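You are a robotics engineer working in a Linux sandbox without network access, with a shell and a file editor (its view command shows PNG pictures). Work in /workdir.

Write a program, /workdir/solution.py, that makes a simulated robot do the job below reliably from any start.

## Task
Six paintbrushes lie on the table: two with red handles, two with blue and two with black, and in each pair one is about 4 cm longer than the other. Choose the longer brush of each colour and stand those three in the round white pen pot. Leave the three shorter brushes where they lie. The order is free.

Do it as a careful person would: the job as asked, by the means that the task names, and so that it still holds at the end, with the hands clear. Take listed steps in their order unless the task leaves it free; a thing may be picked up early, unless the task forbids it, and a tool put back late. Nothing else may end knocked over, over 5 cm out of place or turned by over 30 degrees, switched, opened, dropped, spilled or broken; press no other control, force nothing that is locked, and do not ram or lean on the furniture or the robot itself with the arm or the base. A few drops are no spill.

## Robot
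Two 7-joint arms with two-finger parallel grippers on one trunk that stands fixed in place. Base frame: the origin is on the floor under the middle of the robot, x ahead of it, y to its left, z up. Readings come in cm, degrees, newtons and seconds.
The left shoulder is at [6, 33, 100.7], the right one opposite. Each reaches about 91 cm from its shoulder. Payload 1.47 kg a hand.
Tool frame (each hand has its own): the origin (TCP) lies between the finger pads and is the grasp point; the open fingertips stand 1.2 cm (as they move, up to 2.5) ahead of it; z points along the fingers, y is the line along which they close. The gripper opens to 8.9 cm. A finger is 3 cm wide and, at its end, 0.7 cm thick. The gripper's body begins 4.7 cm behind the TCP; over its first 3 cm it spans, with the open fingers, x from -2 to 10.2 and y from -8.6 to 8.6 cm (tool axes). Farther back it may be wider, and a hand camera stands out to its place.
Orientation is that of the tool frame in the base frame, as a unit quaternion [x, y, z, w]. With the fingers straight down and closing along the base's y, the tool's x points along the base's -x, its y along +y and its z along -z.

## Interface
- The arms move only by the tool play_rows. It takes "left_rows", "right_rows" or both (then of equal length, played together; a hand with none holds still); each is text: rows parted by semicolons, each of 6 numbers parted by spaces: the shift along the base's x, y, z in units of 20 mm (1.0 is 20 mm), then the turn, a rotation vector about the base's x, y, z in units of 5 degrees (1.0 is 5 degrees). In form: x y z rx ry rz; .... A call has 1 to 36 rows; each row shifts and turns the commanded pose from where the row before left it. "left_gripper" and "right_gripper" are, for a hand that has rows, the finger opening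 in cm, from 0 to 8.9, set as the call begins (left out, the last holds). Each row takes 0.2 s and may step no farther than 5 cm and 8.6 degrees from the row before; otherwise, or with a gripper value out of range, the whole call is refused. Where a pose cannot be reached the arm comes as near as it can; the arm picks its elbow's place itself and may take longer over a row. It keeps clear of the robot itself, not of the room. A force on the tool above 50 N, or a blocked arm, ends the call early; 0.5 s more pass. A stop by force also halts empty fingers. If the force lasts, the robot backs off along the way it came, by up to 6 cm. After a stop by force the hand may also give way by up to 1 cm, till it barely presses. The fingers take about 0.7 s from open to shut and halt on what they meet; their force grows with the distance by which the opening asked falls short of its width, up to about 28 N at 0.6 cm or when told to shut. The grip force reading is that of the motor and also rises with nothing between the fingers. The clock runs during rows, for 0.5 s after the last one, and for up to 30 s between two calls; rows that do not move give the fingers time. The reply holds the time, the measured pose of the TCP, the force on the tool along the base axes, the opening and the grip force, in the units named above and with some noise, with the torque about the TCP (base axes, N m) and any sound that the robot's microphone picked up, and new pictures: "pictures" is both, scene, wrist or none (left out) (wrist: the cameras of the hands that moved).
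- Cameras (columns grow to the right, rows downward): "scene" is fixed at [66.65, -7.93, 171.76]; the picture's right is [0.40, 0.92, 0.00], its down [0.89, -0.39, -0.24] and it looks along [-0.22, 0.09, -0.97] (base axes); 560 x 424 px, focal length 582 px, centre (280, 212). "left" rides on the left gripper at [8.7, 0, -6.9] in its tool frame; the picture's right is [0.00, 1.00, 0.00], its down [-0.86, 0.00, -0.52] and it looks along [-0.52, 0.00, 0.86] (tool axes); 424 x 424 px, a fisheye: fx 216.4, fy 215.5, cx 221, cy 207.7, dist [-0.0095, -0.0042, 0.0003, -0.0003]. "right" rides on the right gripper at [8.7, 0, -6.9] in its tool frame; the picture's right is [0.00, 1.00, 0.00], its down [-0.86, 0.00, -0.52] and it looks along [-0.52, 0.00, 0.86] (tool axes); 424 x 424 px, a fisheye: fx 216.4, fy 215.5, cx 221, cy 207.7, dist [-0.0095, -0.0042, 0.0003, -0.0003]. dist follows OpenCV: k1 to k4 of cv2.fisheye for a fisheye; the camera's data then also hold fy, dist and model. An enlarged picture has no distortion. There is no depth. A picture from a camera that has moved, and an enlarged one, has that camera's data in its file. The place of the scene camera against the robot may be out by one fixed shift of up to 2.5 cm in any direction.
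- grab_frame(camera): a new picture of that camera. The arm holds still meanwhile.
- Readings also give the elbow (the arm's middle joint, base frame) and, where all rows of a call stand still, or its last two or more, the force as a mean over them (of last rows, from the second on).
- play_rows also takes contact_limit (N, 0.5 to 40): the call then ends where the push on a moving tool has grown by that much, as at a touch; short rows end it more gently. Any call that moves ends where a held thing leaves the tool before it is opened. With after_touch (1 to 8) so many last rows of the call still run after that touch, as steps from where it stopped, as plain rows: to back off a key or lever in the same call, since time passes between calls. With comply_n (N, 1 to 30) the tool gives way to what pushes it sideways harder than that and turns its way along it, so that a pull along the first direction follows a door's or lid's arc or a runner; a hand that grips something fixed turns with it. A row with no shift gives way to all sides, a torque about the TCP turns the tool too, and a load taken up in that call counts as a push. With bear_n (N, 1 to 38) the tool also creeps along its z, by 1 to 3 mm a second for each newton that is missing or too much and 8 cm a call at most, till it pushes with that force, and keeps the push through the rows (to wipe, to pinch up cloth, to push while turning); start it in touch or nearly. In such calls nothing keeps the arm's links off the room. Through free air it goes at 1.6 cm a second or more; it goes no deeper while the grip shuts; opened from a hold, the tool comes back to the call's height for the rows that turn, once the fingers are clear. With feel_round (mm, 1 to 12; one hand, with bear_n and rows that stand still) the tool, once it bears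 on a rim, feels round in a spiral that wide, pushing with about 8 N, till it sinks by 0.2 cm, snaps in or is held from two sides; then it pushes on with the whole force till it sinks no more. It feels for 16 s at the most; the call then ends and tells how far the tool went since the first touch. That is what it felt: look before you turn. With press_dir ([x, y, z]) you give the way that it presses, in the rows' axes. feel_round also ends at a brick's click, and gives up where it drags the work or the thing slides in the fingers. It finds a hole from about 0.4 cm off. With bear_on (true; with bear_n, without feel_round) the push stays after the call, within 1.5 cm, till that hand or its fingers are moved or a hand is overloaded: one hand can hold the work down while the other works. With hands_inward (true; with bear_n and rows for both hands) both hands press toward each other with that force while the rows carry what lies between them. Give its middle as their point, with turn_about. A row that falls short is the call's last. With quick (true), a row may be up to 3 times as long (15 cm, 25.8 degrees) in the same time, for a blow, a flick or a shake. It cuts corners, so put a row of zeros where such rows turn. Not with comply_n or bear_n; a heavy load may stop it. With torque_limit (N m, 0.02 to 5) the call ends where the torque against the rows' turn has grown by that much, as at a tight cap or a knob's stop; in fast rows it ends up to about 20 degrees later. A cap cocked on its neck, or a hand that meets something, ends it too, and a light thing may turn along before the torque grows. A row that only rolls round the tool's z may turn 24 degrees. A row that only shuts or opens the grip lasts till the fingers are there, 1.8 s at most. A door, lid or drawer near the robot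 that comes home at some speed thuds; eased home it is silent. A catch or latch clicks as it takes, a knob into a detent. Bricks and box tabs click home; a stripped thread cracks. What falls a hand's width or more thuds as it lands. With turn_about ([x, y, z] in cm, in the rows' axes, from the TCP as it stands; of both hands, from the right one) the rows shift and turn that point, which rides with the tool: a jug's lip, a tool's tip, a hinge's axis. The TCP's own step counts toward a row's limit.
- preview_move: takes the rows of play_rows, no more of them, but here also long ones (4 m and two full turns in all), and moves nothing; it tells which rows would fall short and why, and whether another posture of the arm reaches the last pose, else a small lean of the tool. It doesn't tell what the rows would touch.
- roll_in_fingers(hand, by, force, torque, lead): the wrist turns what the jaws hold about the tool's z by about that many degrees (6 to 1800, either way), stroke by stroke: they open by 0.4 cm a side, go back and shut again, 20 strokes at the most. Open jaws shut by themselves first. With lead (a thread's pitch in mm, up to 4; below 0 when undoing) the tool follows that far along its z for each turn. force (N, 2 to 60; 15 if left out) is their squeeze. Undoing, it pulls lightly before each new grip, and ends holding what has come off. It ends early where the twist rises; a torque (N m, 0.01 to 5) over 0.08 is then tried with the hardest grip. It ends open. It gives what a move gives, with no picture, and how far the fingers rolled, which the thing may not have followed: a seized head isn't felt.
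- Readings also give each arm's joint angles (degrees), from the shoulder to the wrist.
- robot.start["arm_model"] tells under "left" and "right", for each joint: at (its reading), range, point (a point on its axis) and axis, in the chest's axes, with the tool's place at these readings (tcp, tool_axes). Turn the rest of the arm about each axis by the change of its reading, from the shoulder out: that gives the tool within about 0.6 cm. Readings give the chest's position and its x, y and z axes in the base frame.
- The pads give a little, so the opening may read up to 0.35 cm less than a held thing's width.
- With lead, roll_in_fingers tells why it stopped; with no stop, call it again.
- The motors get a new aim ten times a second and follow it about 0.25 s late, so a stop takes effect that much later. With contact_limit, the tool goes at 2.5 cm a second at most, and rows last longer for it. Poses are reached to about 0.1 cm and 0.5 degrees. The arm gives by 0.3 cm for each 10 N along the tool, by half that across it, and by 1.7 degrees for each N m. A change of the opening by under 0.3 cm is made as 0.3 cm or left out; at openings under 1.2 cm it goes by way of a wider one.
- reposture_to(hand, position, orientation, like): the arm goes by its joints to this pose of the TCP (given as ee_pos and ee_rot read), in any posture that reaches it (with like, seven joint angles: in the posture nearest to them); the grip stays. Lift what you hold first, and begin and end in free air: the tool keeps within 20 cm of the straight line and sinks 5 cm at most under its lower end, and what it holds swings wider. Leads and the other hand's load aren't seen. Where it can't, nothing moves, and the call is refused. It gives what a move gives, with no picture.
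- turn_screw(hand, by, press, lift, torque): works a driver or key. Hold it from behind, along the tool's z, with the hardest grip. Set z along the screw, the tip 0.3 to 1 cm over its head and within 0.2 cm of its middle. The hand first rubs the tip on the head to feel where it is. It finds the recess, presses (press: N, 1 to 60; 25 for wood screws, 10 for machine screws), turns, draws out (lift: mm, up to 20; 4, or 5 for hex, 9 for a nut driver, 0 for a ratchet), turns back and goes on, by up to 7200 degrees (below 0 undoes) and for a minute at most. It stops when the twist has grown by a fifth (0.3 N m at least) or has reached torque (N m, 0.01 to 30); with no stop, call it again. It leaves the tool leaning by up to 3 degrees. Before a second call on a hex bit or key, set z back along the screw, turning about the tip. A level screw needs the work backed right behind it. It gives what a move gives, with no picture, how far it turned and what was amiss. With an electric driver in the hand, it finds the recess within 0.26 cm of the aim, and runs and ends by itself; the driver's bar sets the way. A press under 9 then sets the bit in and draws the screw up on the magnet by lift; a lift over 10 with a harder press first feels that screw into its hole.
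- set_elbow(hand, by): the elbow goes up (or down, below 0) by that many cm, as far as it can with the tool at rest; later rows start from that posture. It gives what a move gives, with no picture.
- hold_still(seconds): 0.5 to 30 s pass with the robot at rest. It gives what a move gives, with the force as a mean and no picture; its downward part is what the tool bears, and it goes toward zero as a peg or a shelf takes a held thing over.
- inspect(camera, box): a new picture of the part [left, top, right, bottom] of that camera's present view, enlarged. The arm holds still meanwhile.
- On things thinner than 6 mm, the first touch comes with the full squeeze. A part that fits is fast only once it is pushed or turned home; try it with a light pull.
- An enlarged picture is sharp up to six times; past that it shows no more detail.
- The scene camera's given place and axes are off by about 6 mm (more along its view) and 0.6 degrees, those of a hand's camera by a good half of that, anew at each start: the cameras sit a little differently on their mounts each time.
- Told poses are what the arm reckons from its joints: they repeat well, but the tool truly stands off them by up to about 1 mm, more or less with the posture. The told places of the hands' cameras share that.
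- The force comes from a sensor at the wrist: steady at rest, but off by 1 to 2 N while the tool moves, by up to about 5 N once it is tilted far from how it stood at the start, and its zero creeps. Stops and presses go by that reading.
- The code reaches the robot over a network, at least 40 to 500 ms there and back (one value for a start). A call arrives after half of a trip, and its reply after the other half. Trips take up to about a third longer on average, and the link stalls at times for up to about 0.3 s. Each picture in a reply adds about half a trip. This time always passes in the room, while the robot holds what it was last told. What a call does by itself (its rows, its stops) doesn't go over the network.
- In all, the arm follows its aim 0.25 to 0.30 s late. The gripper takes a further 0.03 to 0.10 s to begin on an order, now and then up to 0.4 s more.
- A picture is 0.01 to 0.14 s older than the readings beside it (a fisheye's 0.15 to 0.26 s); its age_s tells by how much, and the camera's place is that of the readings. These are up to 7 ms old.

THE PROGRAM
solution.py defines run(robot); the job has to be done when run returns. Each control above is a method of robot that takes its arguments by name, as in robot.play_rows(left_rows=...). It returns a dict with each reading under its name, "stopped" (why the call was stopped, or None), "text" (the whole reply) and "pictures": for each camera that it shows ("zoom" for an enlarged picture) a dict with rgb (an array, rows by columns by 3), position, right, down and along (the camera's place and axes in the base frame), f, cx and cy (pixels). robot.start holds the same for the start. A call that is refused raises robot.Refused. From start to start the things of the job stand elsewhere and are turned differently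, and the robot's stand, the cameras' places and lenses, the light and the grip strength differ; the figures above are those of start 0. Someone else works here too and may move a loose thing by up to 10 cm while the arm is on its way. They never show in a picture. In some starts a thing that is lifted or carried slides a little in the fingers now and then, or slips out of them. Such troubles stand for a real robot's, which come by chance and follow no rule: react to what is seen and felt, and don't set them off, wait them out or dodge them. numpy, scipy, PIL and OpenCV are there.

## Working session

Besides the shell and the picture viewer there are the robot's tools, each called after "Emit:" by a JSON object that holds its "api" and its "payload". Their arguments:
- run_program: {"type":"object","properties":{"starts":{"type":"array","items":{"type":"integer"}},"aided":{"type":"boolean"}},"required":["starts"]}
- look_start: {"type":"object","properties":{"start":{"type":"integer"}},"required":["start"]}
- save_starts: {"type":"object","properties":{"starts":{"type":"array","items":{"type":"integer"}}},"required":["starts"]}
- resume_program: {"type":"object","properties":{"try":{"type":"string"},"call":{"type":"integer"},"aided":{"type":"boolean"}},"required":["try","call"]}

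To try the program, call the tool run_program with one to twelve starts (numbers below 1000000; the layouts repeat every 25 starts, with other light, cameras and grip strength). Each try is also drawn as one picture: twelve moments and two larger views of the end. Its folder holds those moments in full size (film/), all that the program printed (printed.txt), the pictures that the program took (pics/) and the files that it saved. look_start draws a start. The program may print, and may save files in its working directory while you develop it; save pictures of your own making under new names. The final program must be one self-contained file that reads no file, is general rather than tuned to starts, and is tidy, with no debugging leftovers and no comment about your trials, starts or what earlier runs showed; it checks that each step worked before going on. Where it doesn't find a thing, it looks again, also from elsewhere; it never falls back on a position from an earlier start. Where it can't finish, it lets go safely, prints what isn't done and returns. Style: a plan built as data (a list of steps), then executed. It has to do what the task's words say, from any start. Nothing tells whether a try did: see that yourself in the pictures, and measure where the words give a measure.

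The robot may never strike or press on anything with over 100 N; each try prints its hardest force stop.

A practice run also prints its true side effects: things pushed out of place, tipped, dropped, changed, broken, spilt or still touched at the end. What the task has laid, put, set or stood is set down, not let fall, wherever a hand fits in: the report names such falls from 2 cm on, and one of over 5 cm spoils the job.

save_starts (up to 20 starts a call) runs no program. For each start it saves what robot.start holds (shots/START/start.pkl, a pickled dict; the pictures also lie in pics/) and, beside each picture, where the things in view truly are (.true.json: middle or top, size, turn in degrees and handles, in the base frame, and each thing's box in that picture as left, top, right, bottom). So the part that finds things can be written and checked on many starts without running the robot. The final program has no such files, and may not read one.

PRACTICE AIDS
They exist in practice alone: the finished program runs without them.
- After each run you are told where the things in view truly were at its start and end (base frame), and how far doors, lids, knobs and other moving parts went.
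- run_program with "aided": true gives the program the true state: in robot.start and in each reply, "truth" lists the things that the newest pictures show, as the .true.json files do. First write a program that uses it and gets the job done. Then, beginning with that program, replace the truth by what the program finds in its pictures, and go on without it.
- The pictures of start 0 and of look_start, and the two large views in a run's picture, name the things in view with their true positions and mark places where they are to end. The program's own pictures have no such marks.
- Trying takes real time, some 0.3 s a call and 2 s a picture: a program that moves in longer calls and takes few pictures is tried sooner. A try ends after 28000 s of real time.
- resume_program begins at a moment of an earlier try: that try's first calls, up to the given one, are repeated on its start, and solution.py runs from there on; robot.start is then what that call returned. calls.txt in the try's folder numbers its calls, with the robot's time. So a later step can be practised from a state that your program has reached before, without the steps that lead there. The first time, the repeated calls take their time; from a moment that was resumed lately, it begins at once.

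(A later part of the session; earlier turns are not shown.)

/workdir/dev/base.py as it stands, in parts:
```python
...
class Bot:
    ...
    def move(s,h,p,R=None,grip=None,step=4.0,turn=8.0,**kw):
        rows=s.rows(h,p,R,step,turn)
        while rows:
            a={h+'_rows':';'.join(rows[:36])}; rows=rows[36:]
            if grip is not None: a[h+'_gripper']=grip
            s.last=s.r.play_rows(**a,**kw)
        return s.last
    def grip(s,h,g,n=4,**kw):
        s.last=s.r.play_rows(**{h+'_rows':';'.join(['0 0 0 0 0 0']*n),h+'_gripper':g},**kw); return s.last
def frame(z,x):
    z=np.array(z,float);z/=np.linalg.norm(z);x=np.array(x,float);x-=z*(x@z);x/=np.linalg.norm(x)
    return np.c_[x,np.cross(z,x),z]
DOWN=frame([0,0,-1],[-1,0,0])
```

```bash
cd /workdir; ls runs runs/002_start0 runs/002_start0/pics runs/002_start0/film; cat runs/002_start0/calls.txt | cut -c1-150; head -c 3500 runs/002_start0/printed.txt; grep -E "right_ee|gap|'position" runs/002_start0/printed.txt | grep -v left_finger | cut -c1-330
```

```text
runs:
002_start0

runs/002_start0:
calls.txt
film
film.png
pics
printed.txt
solution.py

runs/002_start0/film:
00_0s.png
01_5s.png
02_5s.png
03_6s.png
04_6s.png
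05_8s.png
06_8s.png
07_10s.png
08_10s.png
09_17s.png
10_17s.png
11_17s.png

runs/002_start0/pics:
000_left.json
000_left.png
000_right.json
000_right.png
000_scene.json
000_scene.png
001_zoom.json
001_zoom.png
002_zoom.json
002_zoom.png
003_zoom.json
003_zoom.png
004_zoom.json
004_zoom.png
005_zoom.json
005_zoom.png
006_zoom.json
006_zoom.png
007_zoom.json
007_zoom.png
008_right.json
008_right.png
008_scene.json
008_scene.png
009_left.json
009_left.png
009_scene.json
009_scene.png
010_right.json
010_right.png
010_scene.json
010_scene.png
011_right.json
011_right.png
011_scene.json
011_scene.png
012_zoom.json
012_zoom.png
013_right.json
013_right.png
014_zoom.json
014_zoom.png
015_right.json
015_right.png
016_right.json
016_right.png
016_scene.json
016_scene.png
017_zoom.json
017_zoom.png
1 0.1 s inspect
2 0.2 s inspect
3 0.4 s inspect
4 0.5 s inspect
5 0.6 s inspect
6 0.8 s inspect
7 0.9 s inspect
8 4.8 s play_rows
9 6.2 s play_rows
10 8.3 s play_rows
11 9.7 s play_rows
12 9.9 s inspect
13 11.8 s play_rows
14 11.9 s inspect
15 13.8 s play_rows
16 16.9 s play_rows
17 17.1 s inspect
18 17.2 s preview_move
19 17.3 s preview_move
['Refused', 'start']
[{'name': 'art brush', 'centre': [71.0, 2.2, 76.5], 'size': [22.5, 0.9, 1.0], 'yaw': -91.0, 'tilt': 0, 'foot_top_z': [76.0, 77.0]}, {'name': 'pen pot', 'centre': [58.2, -20.2, 80.9], 'size': [8.0, 8.0, 9.8], 'yaw': -166.0, 'tilt': 0, 'foot_top_z': [76.0, 85.8]}, {'name': 'art brush', 'centre': [65.9, 10.7, 76.5], 'size': [22.5, 0.9, 1.0], 'yaw': -98.0, 'tilt': 0, 'foot_top_z': [76.0, 77.0]}, {'name': 'art brush', 'centre': [53.1, -1.5, 76.5], 'size': [22.5, 0.9, 1.0], 'yaw': -68.0, 'tilt': 0, 'foot_top_z': [76.0, 77.0]}, {'name': 'blue paintbrush', 'centre': [53.0, 36.8, 76.3], 'size': [0.6, 0.6, 18.4], 'yaw': 0.0, 'tilt': 91, 'foot_top_z':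 [75.8, 76.7]}]
2.00 times; it has an f, cx and cy of its own
dict_keys(['stopped', 'text', '2.00 times; it has an f, cx and cy of its own', 'truth', 'pictures'])
{'position': array([ 66.65,  -7.93, 171.76]), 'right': array([0.3997, 0.9166, 0.    ]), 'down': array([ 0.8907, -0.3884, -0.2362]), 'along': array([-0.2165,  0.0944, -0.9717]), 'f': 1164.9, 'cx': 140.0, 'cy': 0.0, 'age_s': 0.02, 'rgb': (424, 560, 3)}
4.00 times; it has an f, cx and cy of its own
dict_keys(['stopped', 'text', '4.00 times; it has an f, cx and cy of its own', 'truth', 'pictures'])
{'position': array([ 66.65,  -7.93, 171.76]), 'right': array([0.3997, 0.9166, 0.    ]), 'down': array([ 0.8907, -0.3884, -0.2362]), 'along': array([-0.2165,  0.0944, -0.9717]), 'f': 2329.9, 'cx': 40.0, 'cy': -424.0, 'age_s': 0.027, 'rgb': (424, 560, 3)}
5.30 times; it has an f, cx and cy of its own
dict_keys(['stopped', 'text', '5.30 times; it has an f, cx and cy of its own', 'truth', 'pictures'])
{'position': array([ 66.65,  -7.93, 171.76]), 'right': array([0.3997, 0.9166, 0.    ]), 'down': array([ 0.8907, -0.3884, -0.2362]), 'along': array([-0.2165,  0.0944, -0.9717]), 'f': 3087.1, 'cx': 810.0, 'cy': -519.4, 'age_s': 0.034, 'rgb': (424, 560, 3)}
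3.03 times; it has an f, cx and cy of its own
dict_keys(['stopped', 'text', '3.03 times; it has an f, cx and cy of its own', 'truth', 'pictures'])
{'position': array([ 66.65,  -7.93, 171.76]), 'right': array([0.3997, 0.9166, 0.    ]), 'down': array([ 0.8907, -0.3884, -0.2362]), 'along': array([-0.2165,  0.0944, -0.9717]), 'f': 1764.0, 'cx': -288.0, 'cy': 187.8, 'age_s': 0.031, 'rgb': (424, 560, 3)}
1.48 times; it has an f, cx and cy of its own
{'position': array([ 27.87,  14.22, 116.87]), 'right': array([-1.5e-03,  1.0e+00, -7.0e-04]), 'down': array([0.8558, 0.0016, 0.5173]), 'along': array([ 5.173e-01,  2.000e-04, -8.558e-01]), 'f': 319.3, 'cx': 238.4, 'cy': 159.2, 'age_s': 0.179, 'rgb': (424, 424, 3)}
2.39 times; it has an f, cx and cy of its own
{'position': array([ 27.87,  14.22, 116.87]), 'right': array([-1.5e-03,  1.0e+00, -7.0e-04]), 'down': array([0.8558, 0.0016, 0.5172]), 'along': array([ 5.172e-01,  2.000e-04, -8.558e-01]), 'f': 516.7, 'cx': -21.6, 'cy': 173.6, 'age_s': 0.176, 'rgb': (424, 424, 3)}
0.46 times; it has an f, cx and cy of its own
{'position': array([ 27.87,  14.22, 116.87]), 'right': array([-1.5e-03,  1.0e+00, -7.0e-04]), 'down': array([0.8559, 0.0016, 0.5172]), 'along': array([ 5.172e-01,  2.000e-04, -8.559e-01]), 'f': 98.8, 'cx': 211.8, 'cy': 211.8, 'age_s': 0.183, 'rgb': (424, 424, 3)}
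time: 4.8
left_ee_pos: [36.49, 14.24, 109.88]
left_ee_rot: [-0.001, 1.0, 0.0, 0.0]
left_contact_force: [-0.2, 0.4, -0.4]
left_ft_torque: [-0.07, -0.02, 0.0]
left_finger_gap: 8.89
left_grip_force: 0.1
left_joint angles: [55.0, -24.4, -18.0, 117.7, -7.4, 85.7, -140.9]
left_elbow: [{'position': array([ 66.65,  -7.93, 171.76]), 'right': array([0.3997, 0.9166, 0.    ]), 'down': array([ 0.8907, -0.3884, -0.2362]), 'along': array([-0.2165,  0.0944, -0.9717]), 'f': 1164.9, 'cx': 140.0, 'cy': 0.0, 'age_s': 0.02, 'rgb': (424, 560, 3)}
{'position': array([ 66.65,  -7.93, 171.76]), 'right': array([0.3997, 0.9166, 0.    ]), 'down': array([ 0.8907, -0.3884, -0.2362]), 'along': array([-0.2165,  0.0944, -0.9717]), 'f': 2329.9, 'cx': 40.0, 'cy': -424.0, 'age_s': 0.027, 'rgb': (424, 560, 3)}
{'position': array([ 66.65,  -7.93, 171.76]), 'right': array([0.3997, 0.9166, 0.    ]), 'down': array([ 0.8907, -0.3884, -0.2362]), 'along': array([-0.2165,  0.0944, -0.9717]), 'f': 3087.1, 'cx': 810.0, 'cy': -519.4, 'age_s': 0.034, 'rgb': (424, 560, 3)}
{'position': array([ 66.65,  -7.93, 171.76]), 'right': array([0.3997, 0.9166, 0.    ]), 'down': array([ 0.8907, -0.3884, -0.2362]), 'along': array([-0.2165,  0.0944, -0.9717]), 'f': 1764.0, 'cx': -288.0, 'cy': 187.8, 'age_s': 0.031, 'rgb': (424, 560, 3)}
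{'position': array([ 27.87,  14.22, 116.87]), 'right': array([-1.5e-03,  1.0e+00, -7.0e-04]), 'down': array([0.8558, 0.0016, 0.5173]), 'along': array([ 5.173e-01,  2.000e-04, -8.558e-01]), 'f': 319.3, 'cx': 238.4, 'cy': 159.2, 'age_s': 0.179, 'rgb': (424, 424, 3)}
{'position': array([ 27.87,  14.22, 116.87]), 'right': array([-1.5e-03,  1.0e+00, -7.0e-04]), 'down': array([0.8558, 0.0016, 0.5172]), 'along': array([ 5.172e-01,  2.000e-04, -8.558e-01]), 'f': 516.7, 'cx': -21.6, 'cy': 173.6, 'age_s': 0.176, 'rgb': (424, 424, 3)}
{'position': array([ 27.87,  14.22, 116.87]), 'right': array([-1.5e-03,  1.0e+00, -7.0e-04]), 'down': array([0.8559, 0.0016, 0.5172]), 'along': array([ 5.172e-01,  2.000e-04, -8.559e-01]), 'f': 98.8, 'cx': 211.8, 'cy': 211.8, 'age_s': 0.183, 'rgb': (424, 424, 3)}
right_ee_pos: [45.09, -9.94, 104.9]
right_ee_rot: [-0.499, -0.501, -0.499, 0.501]
right_finger_gap: 8.89
right_ee_pos: [45.11, -9.96, 104.9]
right_ee_rot: [-0.499, -0.501, -0.5, 0.501]
right_finger_gap: 8.89
right_ee_pos: [45.09, -9.98, 104.94]
right_ee_rot: [-0.499, -0.501, -0.499, 0.501]
right_finger_gap: 0.97
right_ee_pos: [54.97, -10.0, 104.92]
right_ee_rot: [0.5, 0.501, 0.5, -0.499]
right_finger_gap: 0.97
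right_ee_pos: [55.12, -9.98, 105.16]
right_ee_rot: [-0.706, 0.001, 0.001, 0.708]
right_finger_gap: 0.0
```

View /workdir/runs/002_start0/film.png

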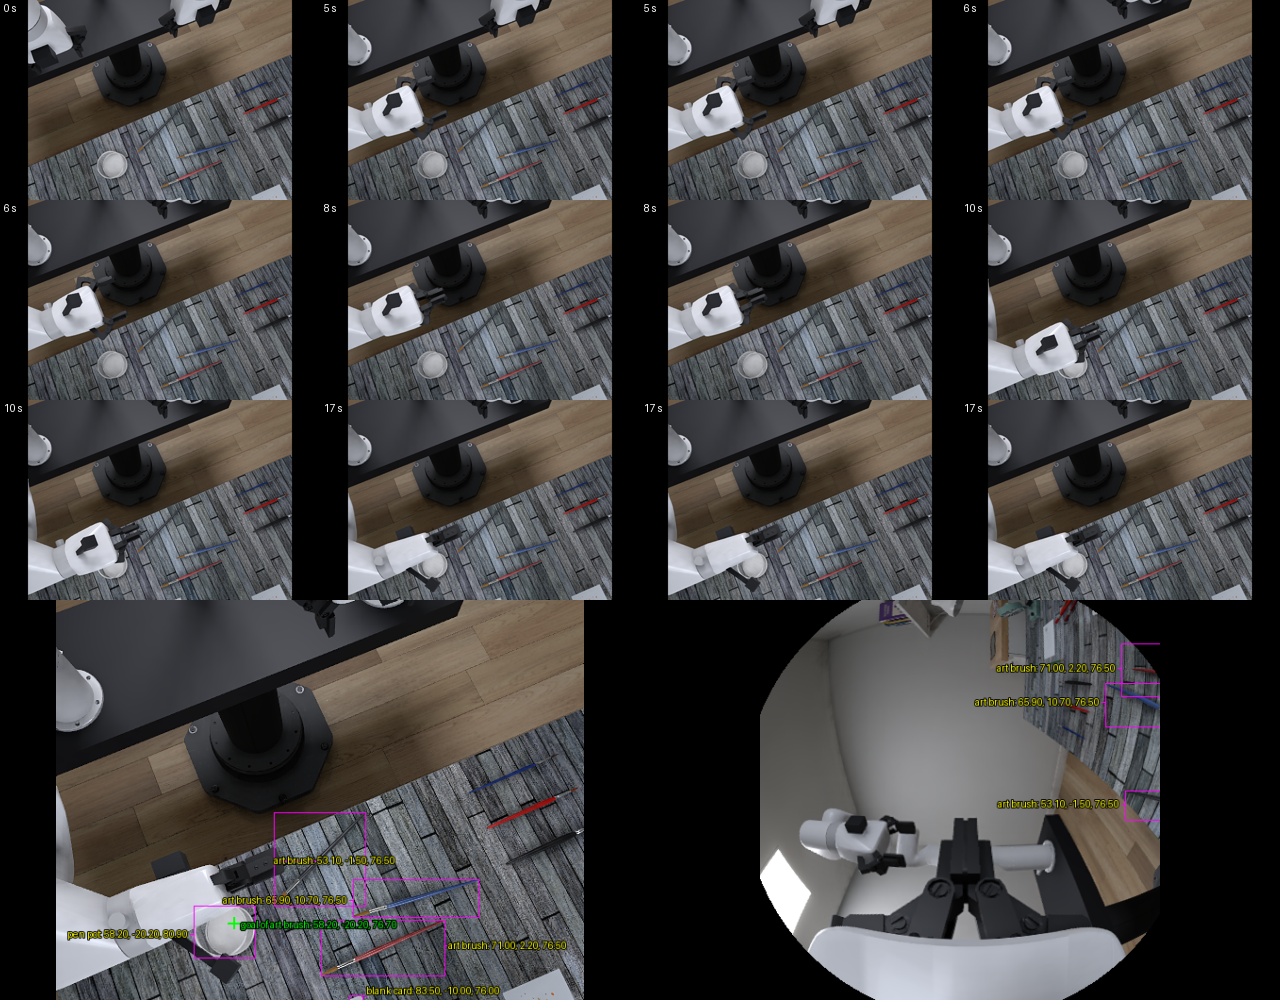

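```bash
cd /workdir; cat > dev/mont.py <<'EOF'
import sys,cv2,numpy as np
def mont(ims,cols,out=None):
    h=max(m.shape[0] for m in ims);w=max(m.shape[1] for m in ims)
    ims=[cv2.copyMakeBorder(m,0,h-m.shape[0],0,w-m.shape[1],0) for m in ims]
    while len(ims)%cols: ims.append(np.zeros_like(ims[0]))
    r=np.vstack([np.hstack(ims[i:i+cols]) for i in range(0,len(ims),cols)])
    if out: cv2.imwrite(out,r)
    return r
if __name__=='__main__':
    mont([cv2.imread(f) for f in sys.argv[3:]],int(sys.argv[2]),sys.argv[1])
EOF
cd runs/002_start0/pics; python3 /workdir/dev/mont.py /tmp/m.png 3 001_zoom.png 002_zoom.png 003_zoom.png 004_zoom.png 005_zoom.png 006_zoom.png 012_zoom.png 017_zoom.png 011_right.png
```

```text
(no output)
```

View /tmp/m.png

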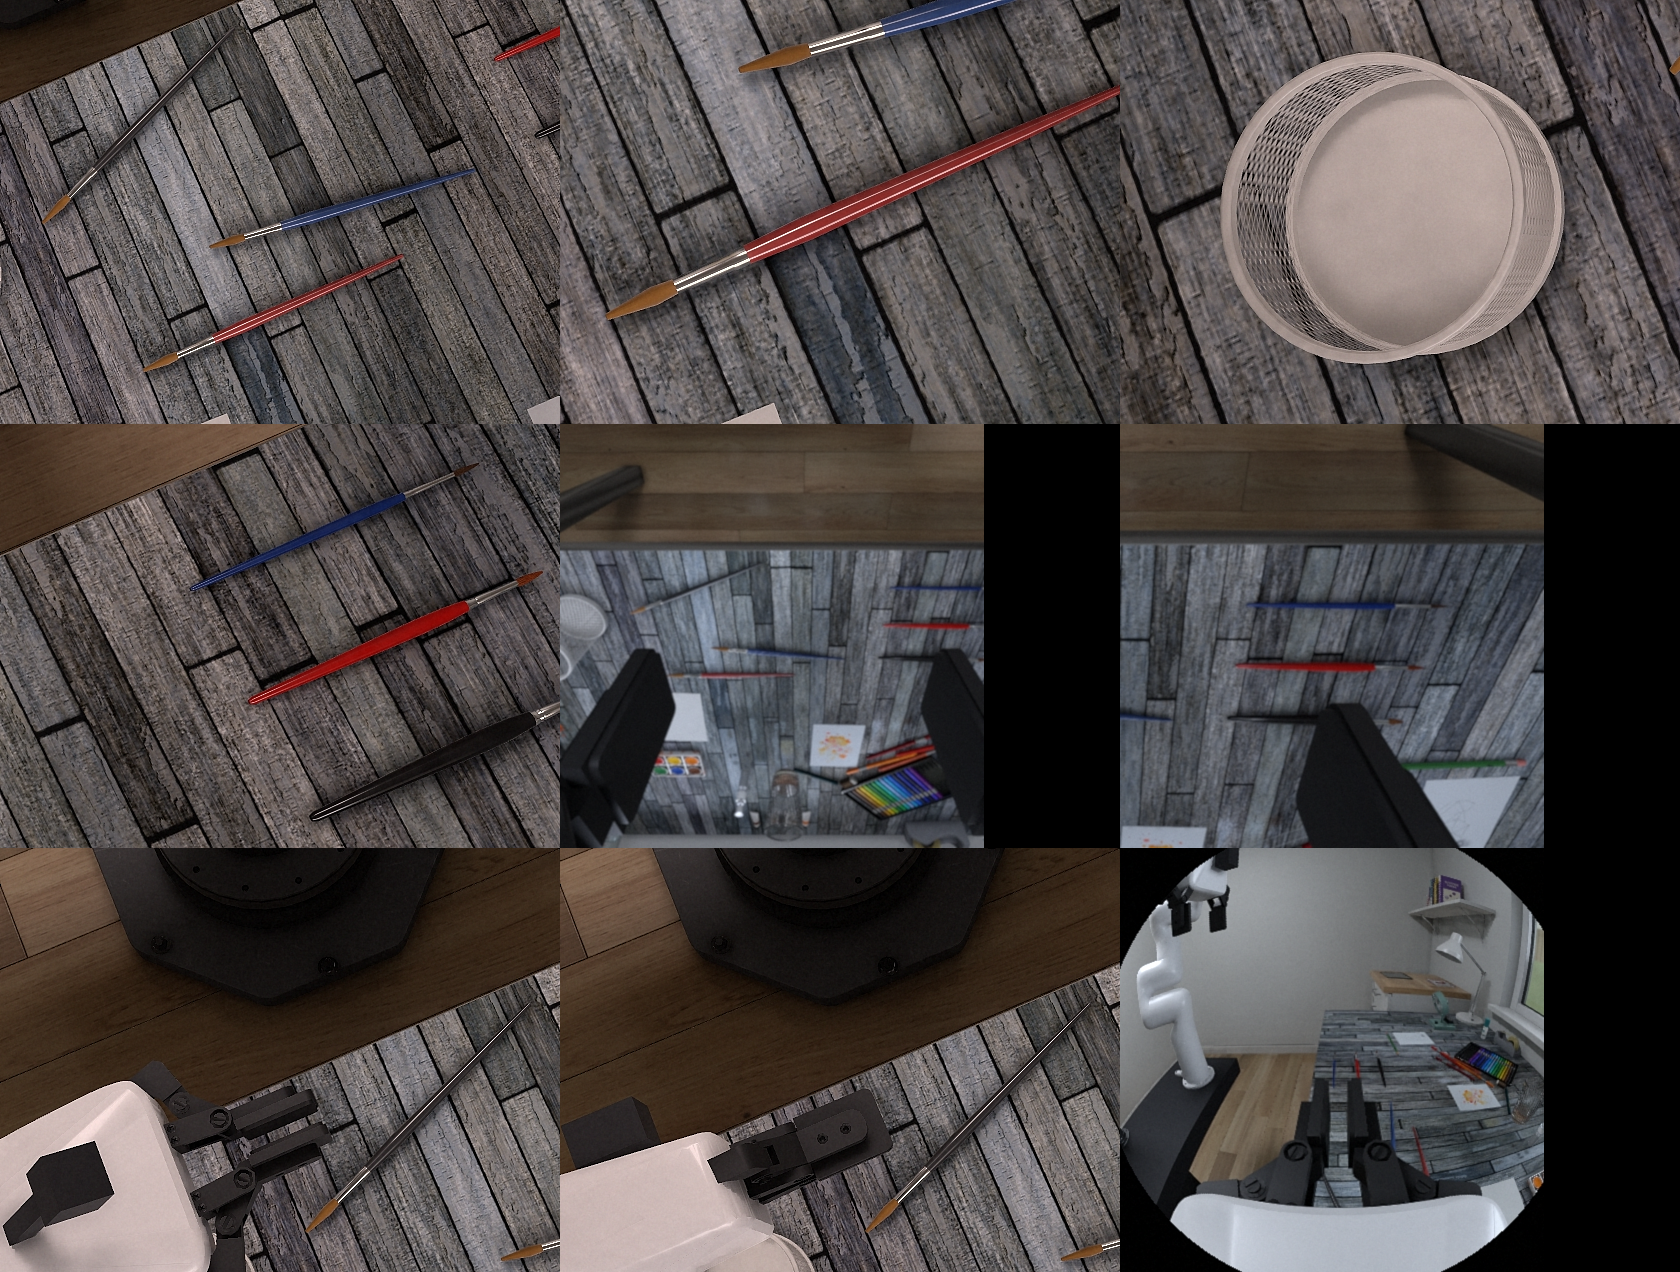

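```bash
cd /workdir; cat dev/base.py > solution.py; cat >> solution.py <<'EOF'
def short(r,h): return [r[h+'_'+k] for k in ('ee_pos','contact_force','finger_gap','grip_force','joint angles')],r['stopped'],r['time']
def run(robot):
    b=Bot(robot); h='right'
    T=robot.start['truth']
    pot=np.array([t for t in T if t['name']=='pen pot'][0]['centre'])
    b.move('left',[45,25,100],frame([0.35,-1,0.05],[0,0,1]))
    b.move(h,[58,-40,100],DOWN,grip=0.9)
    for g in (0.9,2.0,3.0):
        b.move(h,[58,-40,79.5],DOWN,grip=g)
        r=b.move(h,[58,-40,77.5],DOWN,step=0.08,contact_limit=3); print(g,short(r,h))
        if g==0.9: print([k for k in r.keys()], r['text'][:200])
        r=b.last=robot.hold_still(seconds=0.5); print(short(r,h))
        b.move(h,[58,-40,79.5],DOWN)
    b.move(h,[58,-40,100],DOWN)
    brs=[t for t in T if t['name']=='art brush']
    for t,az in zip([brs[2],brs[1]],(70,10)):
        a=np.radians(t['yaw']); d=np.array([np.cos(a),np.sin(a),0]); c=np.array(t['centre'])
        g=c+d*3.25; R=frame([0,0,-1],d)
        b.move(h,[50,-5,110],frame([0,0,-1],[0,1,0]))
        b.move(h,[50,-5,110],frame([0,0,-1],[1,0,0]))
        b.move(h,[g[0],g[1],100],R,grip=2.4)
        r=b.move(h,[g[0],g[1],88],R,pictures='both'); print(short(r,h))
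        r=b.move(h,[g[0],g[1],78.6],R,step=1.5,pictures='wrist'); print(short(r,h))
        r=b.grip(h,0,pictures='wrist'); print(short(r,h))
        r=b.move(h,[g[0],g[1],84],R,step=1.5,pictures='both'); print(short(r,h)); print(r['truth'])
        lean=np.radians(19); az=np.radians(az); e=np.array([np.cos(az),np.sin(az),0])
        u=e*np.sin(lean)+np.array([0,0,np.cos(lean)]); z=e*np.cos(lean)-np.array([0,0,np.sin(lean)])
        Rp=frame(z,u); foot=np.array([pot[0],pot[1],77.0]); tcp=foot+u*14.5-z*2.0
        b.move(h,[g[0],g[1],100],R)
        r=b.move(h,tcp+[-8,0,13],Rp,pictures='both'); print(short(r,h))
        r=b.move(h,tcp+[0,0,11],Rp,pictures='both'); print(short(r,h)); robot.inspect(camera='left',box=[160,100,280,220])
        r=b.move(h,tcp,Rp,step=0.5,contact_limit=4,pictures='both'); print(short(r,h)); print(r['truth']); robot.grab_frame(camera='left')
        r=b.grip(h,2.2,pictures='both'); print(short(r,h)); print(r['truth'])
        r=b.move(h,tcp-z*8,Rp,step=1.5,pictures='both'); print(short(r,h)); print(r['truth'])
        r=b.move(h,tcp-z*12+[0,0,15],Rp,pictures='both')
EOF
```

```text
(no output)
```

Emit:
{"api": "run_program", "payload": {"starts": [0], "aided": true}}

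```text
start 0: the program ran to its end; ended at 92 s after 47 calls; force stops 0; side effects: none; picture: runs/003_start0/film.png
truly, at the start (base frame, cm): art brush middle [71.0, 2.2, 76.5], turned -91.0 degrees; pen pot middle [58.2, -20.2, 80.9], turned -166.0 degrees; art brush middle [65.9, 10.7, 76.5], turned -98.0 degrees; art brush middle [53.1, -1.5, 76.5], turned -68.0 degrees; blue paintbrush middle [53.0, 36.8, 76.3], turned 0.0 degrees
truly, at the end (base frame, cm): art brush middle [71.0, 2.2, 76.5], turned -91.0 degrees; pen pot middle [58.2, -20.2, 80.9], turned -166.0 degrees; art brush middle [65.9, 10.7, 76.5], turned -98.0 degrees; art brush middle [59.1, -17.4, 85.7], turned 71.0 degrees; blue paintbrush middle [53.0, 36.8, 76.3], turned 0.0 degrees; red paintbrush middle [60.0, 36.8, 76.4], turned 0.0 degrees; black paintbrush middle [67.0, 36.8, 76.5], turned 0.0 degrees
, 'size': [4.4, 4.2, 3.0], 'yaw': -70.0, 'tilt': 0, 'foot_top_z': [76.0, 79.0]}, {'name': 'black paintbrush', 'centre': [67.0, 36.8, 76.5], 'size': [1.2, 1.2, 18.4], 'yaw': 0.0, 'tilt': 92, 'foot_top_z': [75.7, 77.4]}, {'name': 'red paint pan', 'centre': [96.5, -16.8, 76.6], 'size': [3.1, 3.1, 0.9], 'yaw': -10.0, 'tilt': 0, 'foot_top_z': [76.2, 77.1]}, {'name': 'yellow paint pan', 'centre': [96.5, -13.0, 76.6], 'size': [3.1, 3.1, 0.9], 'yaw': -50.0, 'tilt': 0, 'foot_top_z': [76.2, 77.1]}, {'name': 'orange paint pan', 'centre': [96.5, -9.2, 76.6], 'size': [3.1, 3.1, 0.9], 'yaw': -90.0, 'tilt': 0, 'foot_top_z': [76.2, 77.1]}, {'name': 'paint tin', 'centre': [98.5, -13.0, 76.6], 'size': [11.8, 8.2, 1.2], 'yaw': -90.0, 'tilt': 0, 'foot_top_z': [76.0, 77.2]}, {'name': 'green paint pan', 'centre': [100.5, -16.8, 76.6], 'size': [3.1, 3.1, 0.9], 'yaw': 110.0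, 'tilt': 0, 'foot_top_z': [76.2, 77.1]}, {'name': 'mixing dish', 'centre': [100.0, -27.0, 76.9], 'size': [12.0, 12.0, 1.7], 'yaw': -90.0, 'tilt': 0, 'foot_top_z': [76.0, 77.7]}, {'name': 'blue paint pan', 'centre': [100.5, -13.0, 76.6], 'size': [3.1, 3.1, 0.9], 'yaw': 70.0, 'tilt': 0, 'foot_top_z': [76.2, 77.1]}]
([[53.49, -21.07, 94.0], [-0.7, 0.5, 0.2], 2.2, 0.2, [92.1, -72.3, -86.2, 156.3, -155.9, 54.9, 94.8]], None, 90.0)
[{'name': 'art brush', 'centre': [71.0, 2.2, 76.5], 'size': [22.5, 0.9, 1.0], 'yaw': -91.0, 'tilt': 0, 'foot_top_z': [76.0, 77.0]}, {'name': 'pen pot', 'centre': [58.2, -20.2, 80.9], 'size': [8.0, 8.0, 9.8], 'yaw': -166.0, 'tilt': 0, 'foot_top_z': [76.0, 85.8]}, {'name': 'art brush', 'centre': [65.9, 10.7, 76.5], 'size': [22.5, 0.9, 1.0], 'yaw': -98.0, 'tilt': 0, 'foot_top_z': [76.0, 77.0]}, {'name': 'art brush', 'centre': [59.1, -17.4, 85.7], 'size': [22.5, 0.9, 1.0], 'yaw': 71.0, 'tilt': 53, 'foot_top_z': [76.4, 95.0]}, {'name': 'blue paintbrush', 'centre': [53.0, 36.8, 76.3], 'size': [0.6, 0.6, 18.4], 'yaw': 0.0, 'tilt': 91, 'foot_top_z': [75.8, 76.7]}, {'name': 'red paintbrush', 'centre': [60.0, 36.8, 76.4], 'size': [0.9, 0.9, 18.4], 'yaw': 0.0, 'tilt': 91, 'foot_top_z': [75.8, 77.0]}, {'name': 'black paintbrush', 'centre': [67.0, 36.8, 76.5], 'size': [1.2, 1.2, 18.4], 'yaw': 0.0, 'tilt': 92, 'foot_top_z': [75.7, 77.4]}, {'name': 'blank card', 'centre': [83.5, -10.0, 76.0], 'size': [10.5, 14.8, 0.0], 'yaw': -93.0, 'tilt': 0, 'foot_top_z': [76.0, 76.0]}, {'name': 'paper ball', 'centre': [78.0, -43.0, 77.5], 'size': [4.4, 4.2, 3.0], 'yaw': -70.0, 'tilt': 0, 'foot_top_z': [76.0, 79.0]}]
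```

```bash
cd /workdir; python3 - <<'EOF'
for l in open('runs/003_start0/printed.txt'):
    if l.startswith('[{'):
        print('   ',[(t['centre'],t['yaw'],t['tilt'],t['foot_top_z']) for t in eval(l) if t['name'] in('art brush',) and t['centre'][2]>76.6])
    else: print(l.strip()[:600])
EOF
```

```text
0.9 ([[57.93, -40.07, 78.6], [-0.3, 0.0, 0.5], 0.97, 0.0, [118.8, -44.6, -120.1, 112.6, -49.5, 53.1, -155.1]], "stopped in row 13 (right hand): the force on the tool changed by as much as was asked; the commanded pose now lies on the row's line, as far along as the tool got", 11.8)
['stopped', 'text', 'time', 'left_ee_pos', 'left_ee_rot', 'left_contact_force', 'left_ft_torque', 'left_finger_gap', 'left_grip_force', 'left_joint angles', 'left_elbow', 'right_ee_pos', 'right_ee_rot', 'right_contact_force', 'right_ft_torque', 'right_finger_gap', 'right_grip_force', 'right_joint angles', 'right_elbow', "right joints allow a turn about the tool's z of", 'chest position', 'chest axes', 'stopped in row 13 (right hand)', 'truth', 'pictures'] time: 11.8
left_ee_pos: [45.0, 24.98, 100.0]
left_ee_rot: [0.563, -0.401, 0.589, 0.419]
left_contact_force: [-0.1, -0.4, -0.3]
left_ft_torque: [-0.06, 0.0, 0.02]
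left_finger_gap: 8.89
left_grip_force:
([[57.94, -40.06, 78.6], [-0.2, 0.1, 0.2], 0.97, 0.0, [118.8, -44.6, -120.1, 112.6, -49.5, 53.1, -155.1]], None, 12.9)
2.0 ([[58.04, -40.01, 78.61], [0.0, -0.1, 0.4], 1.94, 0.1, [118.8, -45.0, -119.8, 112.3, -49.7, 53.5, -154.9]], "stopped in row 15 (right hand): the force on the tool changed by as much as was asked; the commanded pose now lies on the row's line, as far along as the tool got", 18.6)
([[58.03, -40.0, 78.61], [-0.2, 0.1, 0.1], 1.94, 0.0, [118.8, -44.9, -119.9, 112.3, -49.8, 53.4, -154.9]], None, 19.7)
3.0 ([[58.04, -40.03, 78.56], [0.0, -0.1, 0.2], 2.95, 0.0, [118.6, -45.3, -119.6, 112.2, -50.1, 53.7, -155.2]], "stopped in row 14 (right hand): the force on the tool changed by as much as was asked; the commanded pose now lies on the row's line, as far along as the tool got", 25.3)
([[58.04, -40.03, 78.56], [-0.1, 0.1, 0.1], 2.95, 0.1, [118.6, -45.3, -119.6, 112.2, -50.2, 53.7, -155.2]], None, 26.4)
([[54.32, -4.6, 87.96], [-0.2, 0.3, 0.1], 2.38, 0.0, [163.5, -35.5, -122.9, 101.1, -33.6, 62.1, 120.2]], None, 39.1)
([[54.38, -4.52, 78.62], [-0.2, -0.5, 1.6], 2.38, 0.1, [166.6, -45.2, -128.1, 103.6, -44.0, 53.7, 126.5]], None, 41.2)
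([[54.38, -4.52, 78.62], [-0.3, 0.0, 0.0], 0.94, 27.9, [166.5, -45.2, -128.1, 103.6, -44.0, 53.7, 126.6]], None, 43.0)
([[54.23, -4.55, 83.96], [-0.4, 0.2, 0.2], 0.94, 28.1, [163.2, -40.8, -122.8, 102.6, -39.4, 59.3, 123.5]], None, 44.4)
    [([52.9, -1.5, 81.9], -67.0, 1, [81.3, 82.4])]
([[51.11, -17.55, 104.35], [-0.2, 1.3, -0.9], 0.94, 27.9, [92.5, -96.7, -78.8, 140.2, -56.3, 35.7, -30.2]], None, 50.6)
([[59.2, -17.56, 102.36], [0.0, 1.0, -0.5], 0.94, 27.9, [104.3, -96.9, -81.3, 125.2, -55.8, 36.1, -36.6]], None, 52.1)
([[59.21, -17.59, 91.4], [-0.1, 1.2, -0.4], 0.94, 27.9, [102.3, -98.5, -95.9, 126.7, -55.2, 28.1, -48.5]], None, 57.4)
    [([59.4, -16.7, 87.5], 70.0, 71, [76.7, 98.3])]
([[59.21, -17.6, 91.39], [-0.1, 1.1, -0.3], 2.2, 0.0, [102.2, -98.5, -95.9, 126.7, -55.2, 28.2, -48.5]], None, 59.3)
    [([59.1, -17.4, 85.7], 71.0, 53, [76.4, 95.0])]
([[56.52, -24.59, 93.99], [-0.4, 1.4, 0.0], 2.2, 0.0, [89.8, -99.8, -91.1, 130.4, -48.6, 38.6, -53.4]], None, 61.2)
    [([59.1, -17.4, 85.7], 71.0, 53, [76.4, 95.0])]
([[57.13, 0.61, 105.04], [0.0, 0.1, 0.2], 2.48, 0.0, [175.5, -56.3, -91.3, 59.4, -59.8, 105.4, 104.1]], None, 71.6)
([[58.38, 1.31, 101.78], [0.0, -0.3, 0.3], 2.48, 0.0, [175.4, -61.5, -88.8, 60.9, -65.2, 103.9, 112.2]], None, 73.0)
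([[58.36, 1.33, 101.79], [-0.1, 0.1, 0.2], 0.0, 22.9, [175.4, -61.5, -88.9, 60.9, -65.1, 103.9, 112.2]], None, 74.7)
([[58.61, 1.43, 101.18], [-0.1, 0.1, 0.0], 0.0, 22.5, [175.6, -61.9, -89.5, 60.9, -65.3, 103.3, 114.1]], None, 75.6)
    [([59.1, -17.4, 85.7], 71.0, 53, [76.4, 95.0])]
([[52.96, -19.63, 104.33], [-0.6, 0.5, 0.1], 0.0, 22.5, [90.1, -70.4, -66.2, 153.4, -132.3, 55.2, 85.4]], None, 79.5)
([[61.12, -19.76, 102.32], [-0.8, 0.7, 0.1], 0.0, 22.7, [102.5, -69.4, -78.7, 139.1, -140.2, 51.3, 85.6]], None, 80.9)
([[60.87, -19.75, 91.38], [-0.5, 0.6, -0.1], 0.0, 22.7, [106.7, -74.4, -94.7, 141.6, -160.8, 54.4, 95.5]], None, 86.2)
    [([59.1, -17.4, 85.7], 71.0, 53, [76.4, 95.0])]
([[60.87, -19.76, 91.38], [-0.6, 0.6, 0.1], 2.2, 0.0, [106.7, -74.4, -94.9, 141.7, -161.5, 54.6, 95.7]], None, 88.1)
    [([59.1, -17.4, 85.7], 71.0, 53, [76.4, 95.0])]
([[53.49, -21.07, 94.0], [-0.7, 0.5, 0.2], 2.2, 0.2, [92.1, -72.3, -86.2, 156.3, -155.9, 54.9, 94.8]], None, 90.0)
    [([59.1, -17.4, 85.7], 71.0, 53, [76.4, 95.0])]
```

View /workdir/runs/003_start0/film.png

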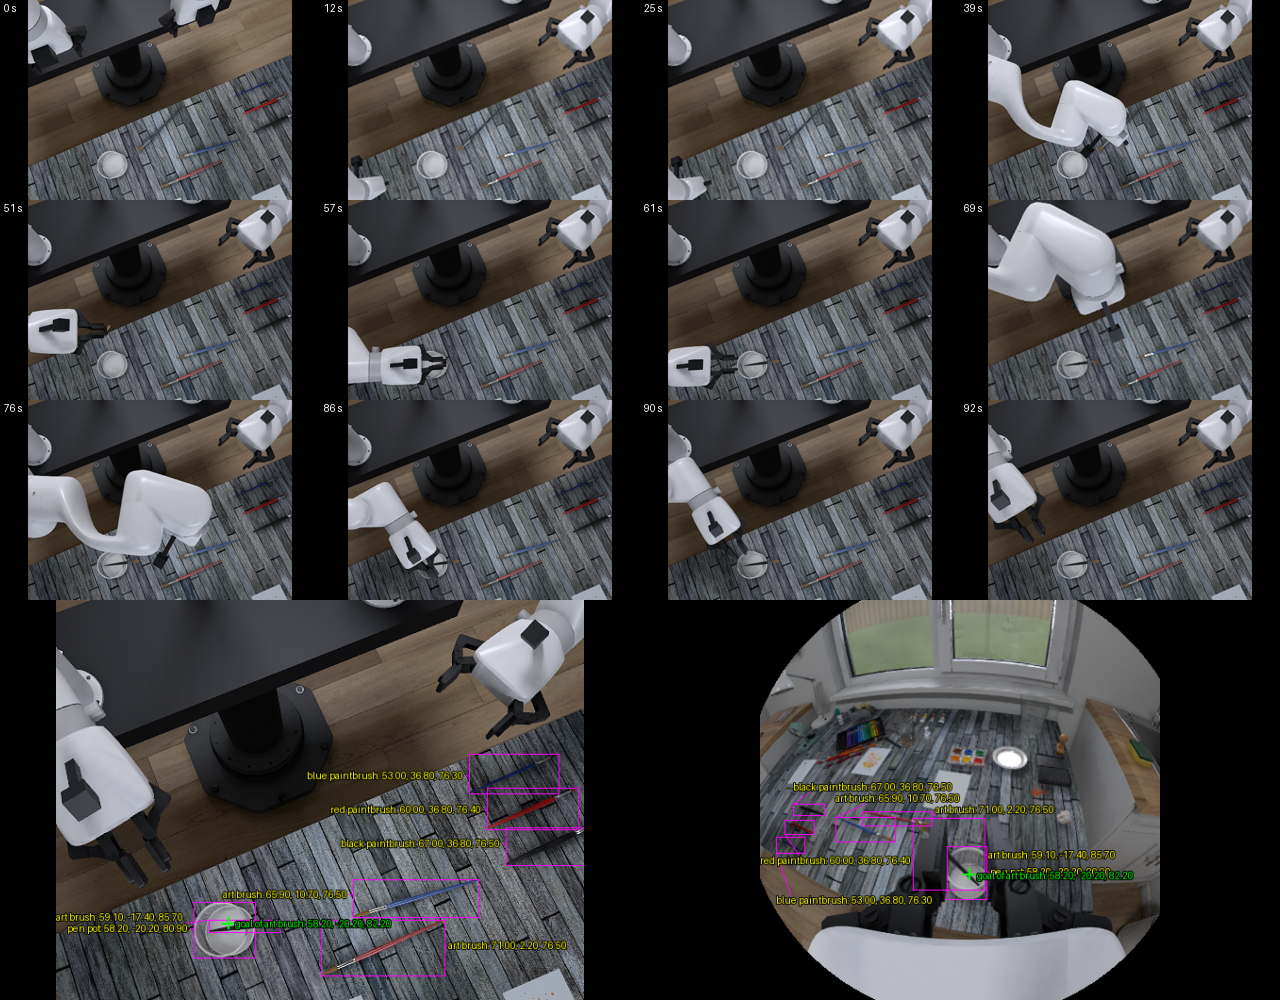

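```bash
cd /workdir/runs/003_start0/pics; ls *.png | tr '\n' ' '; python3 /workdir/dev/mont.py /tmp/m.png 4 001_right.png 002_right.png 004_right.png 005_right.png 006_right.png 007_zoom.png 008_right.png 009_left.png 010_right.png 011_right.png 012_right.png
```

```text
000_left.png 000_right.png 000_scene.png 025_right.png 025_scene.png 026_right.png 027_right.png 028_right.png 028_scene.png 030_right.png 030_scene.png 031_right.png 031_scene.png 032_zoom.png 033_right.png 033_scene.png 034_left.png 035_right.png 035_scene.png 036_right.png 036_scene.png 037_right.png 037_scene.png 042_right.png 042_scene.png 043_right.png 044_right.png 045_right.png 045_scene.png 047_right.png 047_scene.png 048_right.png 048_scene.png 049_zoom.png 050_right.png 050_scene.png 051_left.png 052_right.png 052_scene.png 053_right.png 053_scene.png 054_right.png 054_scene.png [ WARN:0@0.010] global loadsave.cpp:275 findDecoder imread_('001_right.png'): can't open/read file: check file path/integrity
[ WARN:0@0.010] global loadsave.cpp:275 findDecoder imread_('002_right.png'): can't open/read file: check file path/integrity
[ WARN:0@0.010] global loadsave.cpp:275 findDecoder imread_('004_right.png'): can't open/read file: check file path/integrity
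[ WARN:0@0.010] global loadsave.cpp:275 findDecoder imread_('005_right.png'): can't open/read file: check file path/integrity
[ WARN:0@0.010] global loadsave.cpp:275 findDecoder imread_('006_right.png'): can't open/read file: check file path/integrity
[ WARN:0@0.010] global loadsave.cpp:275 findDecoder imread_('007_zoom.png'): can't open/read file: check file path/integrity
[ WARN:0@0.010] global loadsave.cpp:275 findDecoder imread_('008_right.png'): can't open/read file: check file path/integrity
[ WARN:0@0.010] global loadsave.cpp:275 findDecoder imread_('009_left.png'): can't open/read file: check file path/integrity
[ WARN:0@0.010] global loadsave.cpp:275 findDecoder imread_('010_right.png'): can't open/read file: check file path/integrity
[ WARN:0@0.010] global loadsave.cpp:275 findDecoder imread_('011_right.png'): can't open/read file: check file path/integrity
[ WARN:0@0.010] global loadsave.cpp:275 findDecoder imread_('012_right.png'): can't open/read file: check file path/integrity
Traceback (most recent call last):
  File "/workdir/dev/mont.py", line 10, in <module>
    mont([cv2.imread(f) for f in sys.argv[3:]],int(sys.argv[2]),sys.argv[1])
    ~~~~^^^^^^^^^^^^^^^^^^^^^^^^^^^^^^^^^^^^^^^^^^^^^^^^^^^^^^^^^^^^^^^^^^^^
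  File "/workdir/dev/mont.py", line 3, in mont
    h=max(m.shape[0] for m in ims);w=max(m.shape[1] for m in ims)
  File "/workdir/dev/mont.py", line 3, in <genexpr>
    h=max(m.shape[0] for m in ims);w=max(m.shape[1] for m in ims)
          ^^^^^^^
AttributeError: 'NoneType' object has no attribute 'shape'
```

View /tmp/m.png

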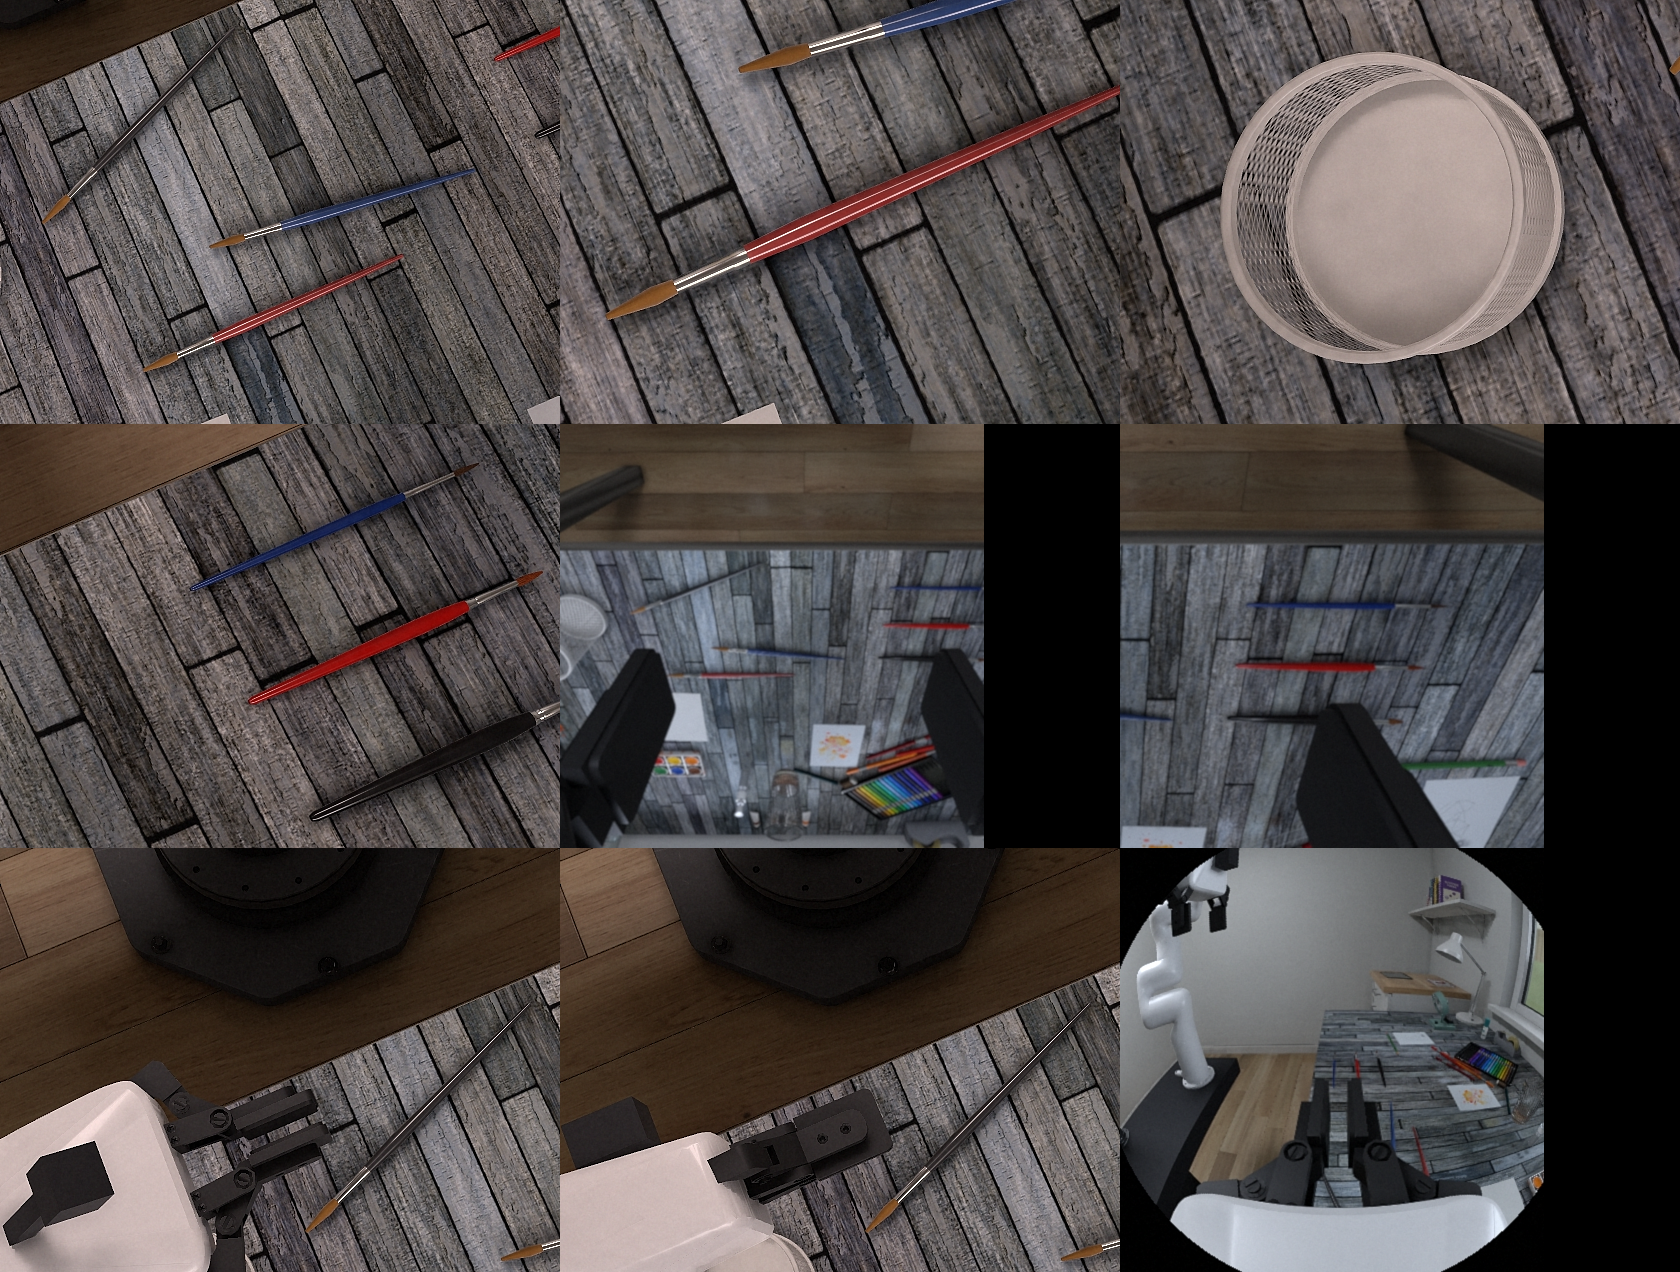

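```bash
cd /workdir/runs/003_start0/pics; python3 /workdir/dev/mont.py /tmp/m2.png 4 025_right.png 026_right.png 028_right.png 030_right.png 031_right.png 033_right.png 034_left.png 036_right.png
```

```text
(no output)
```

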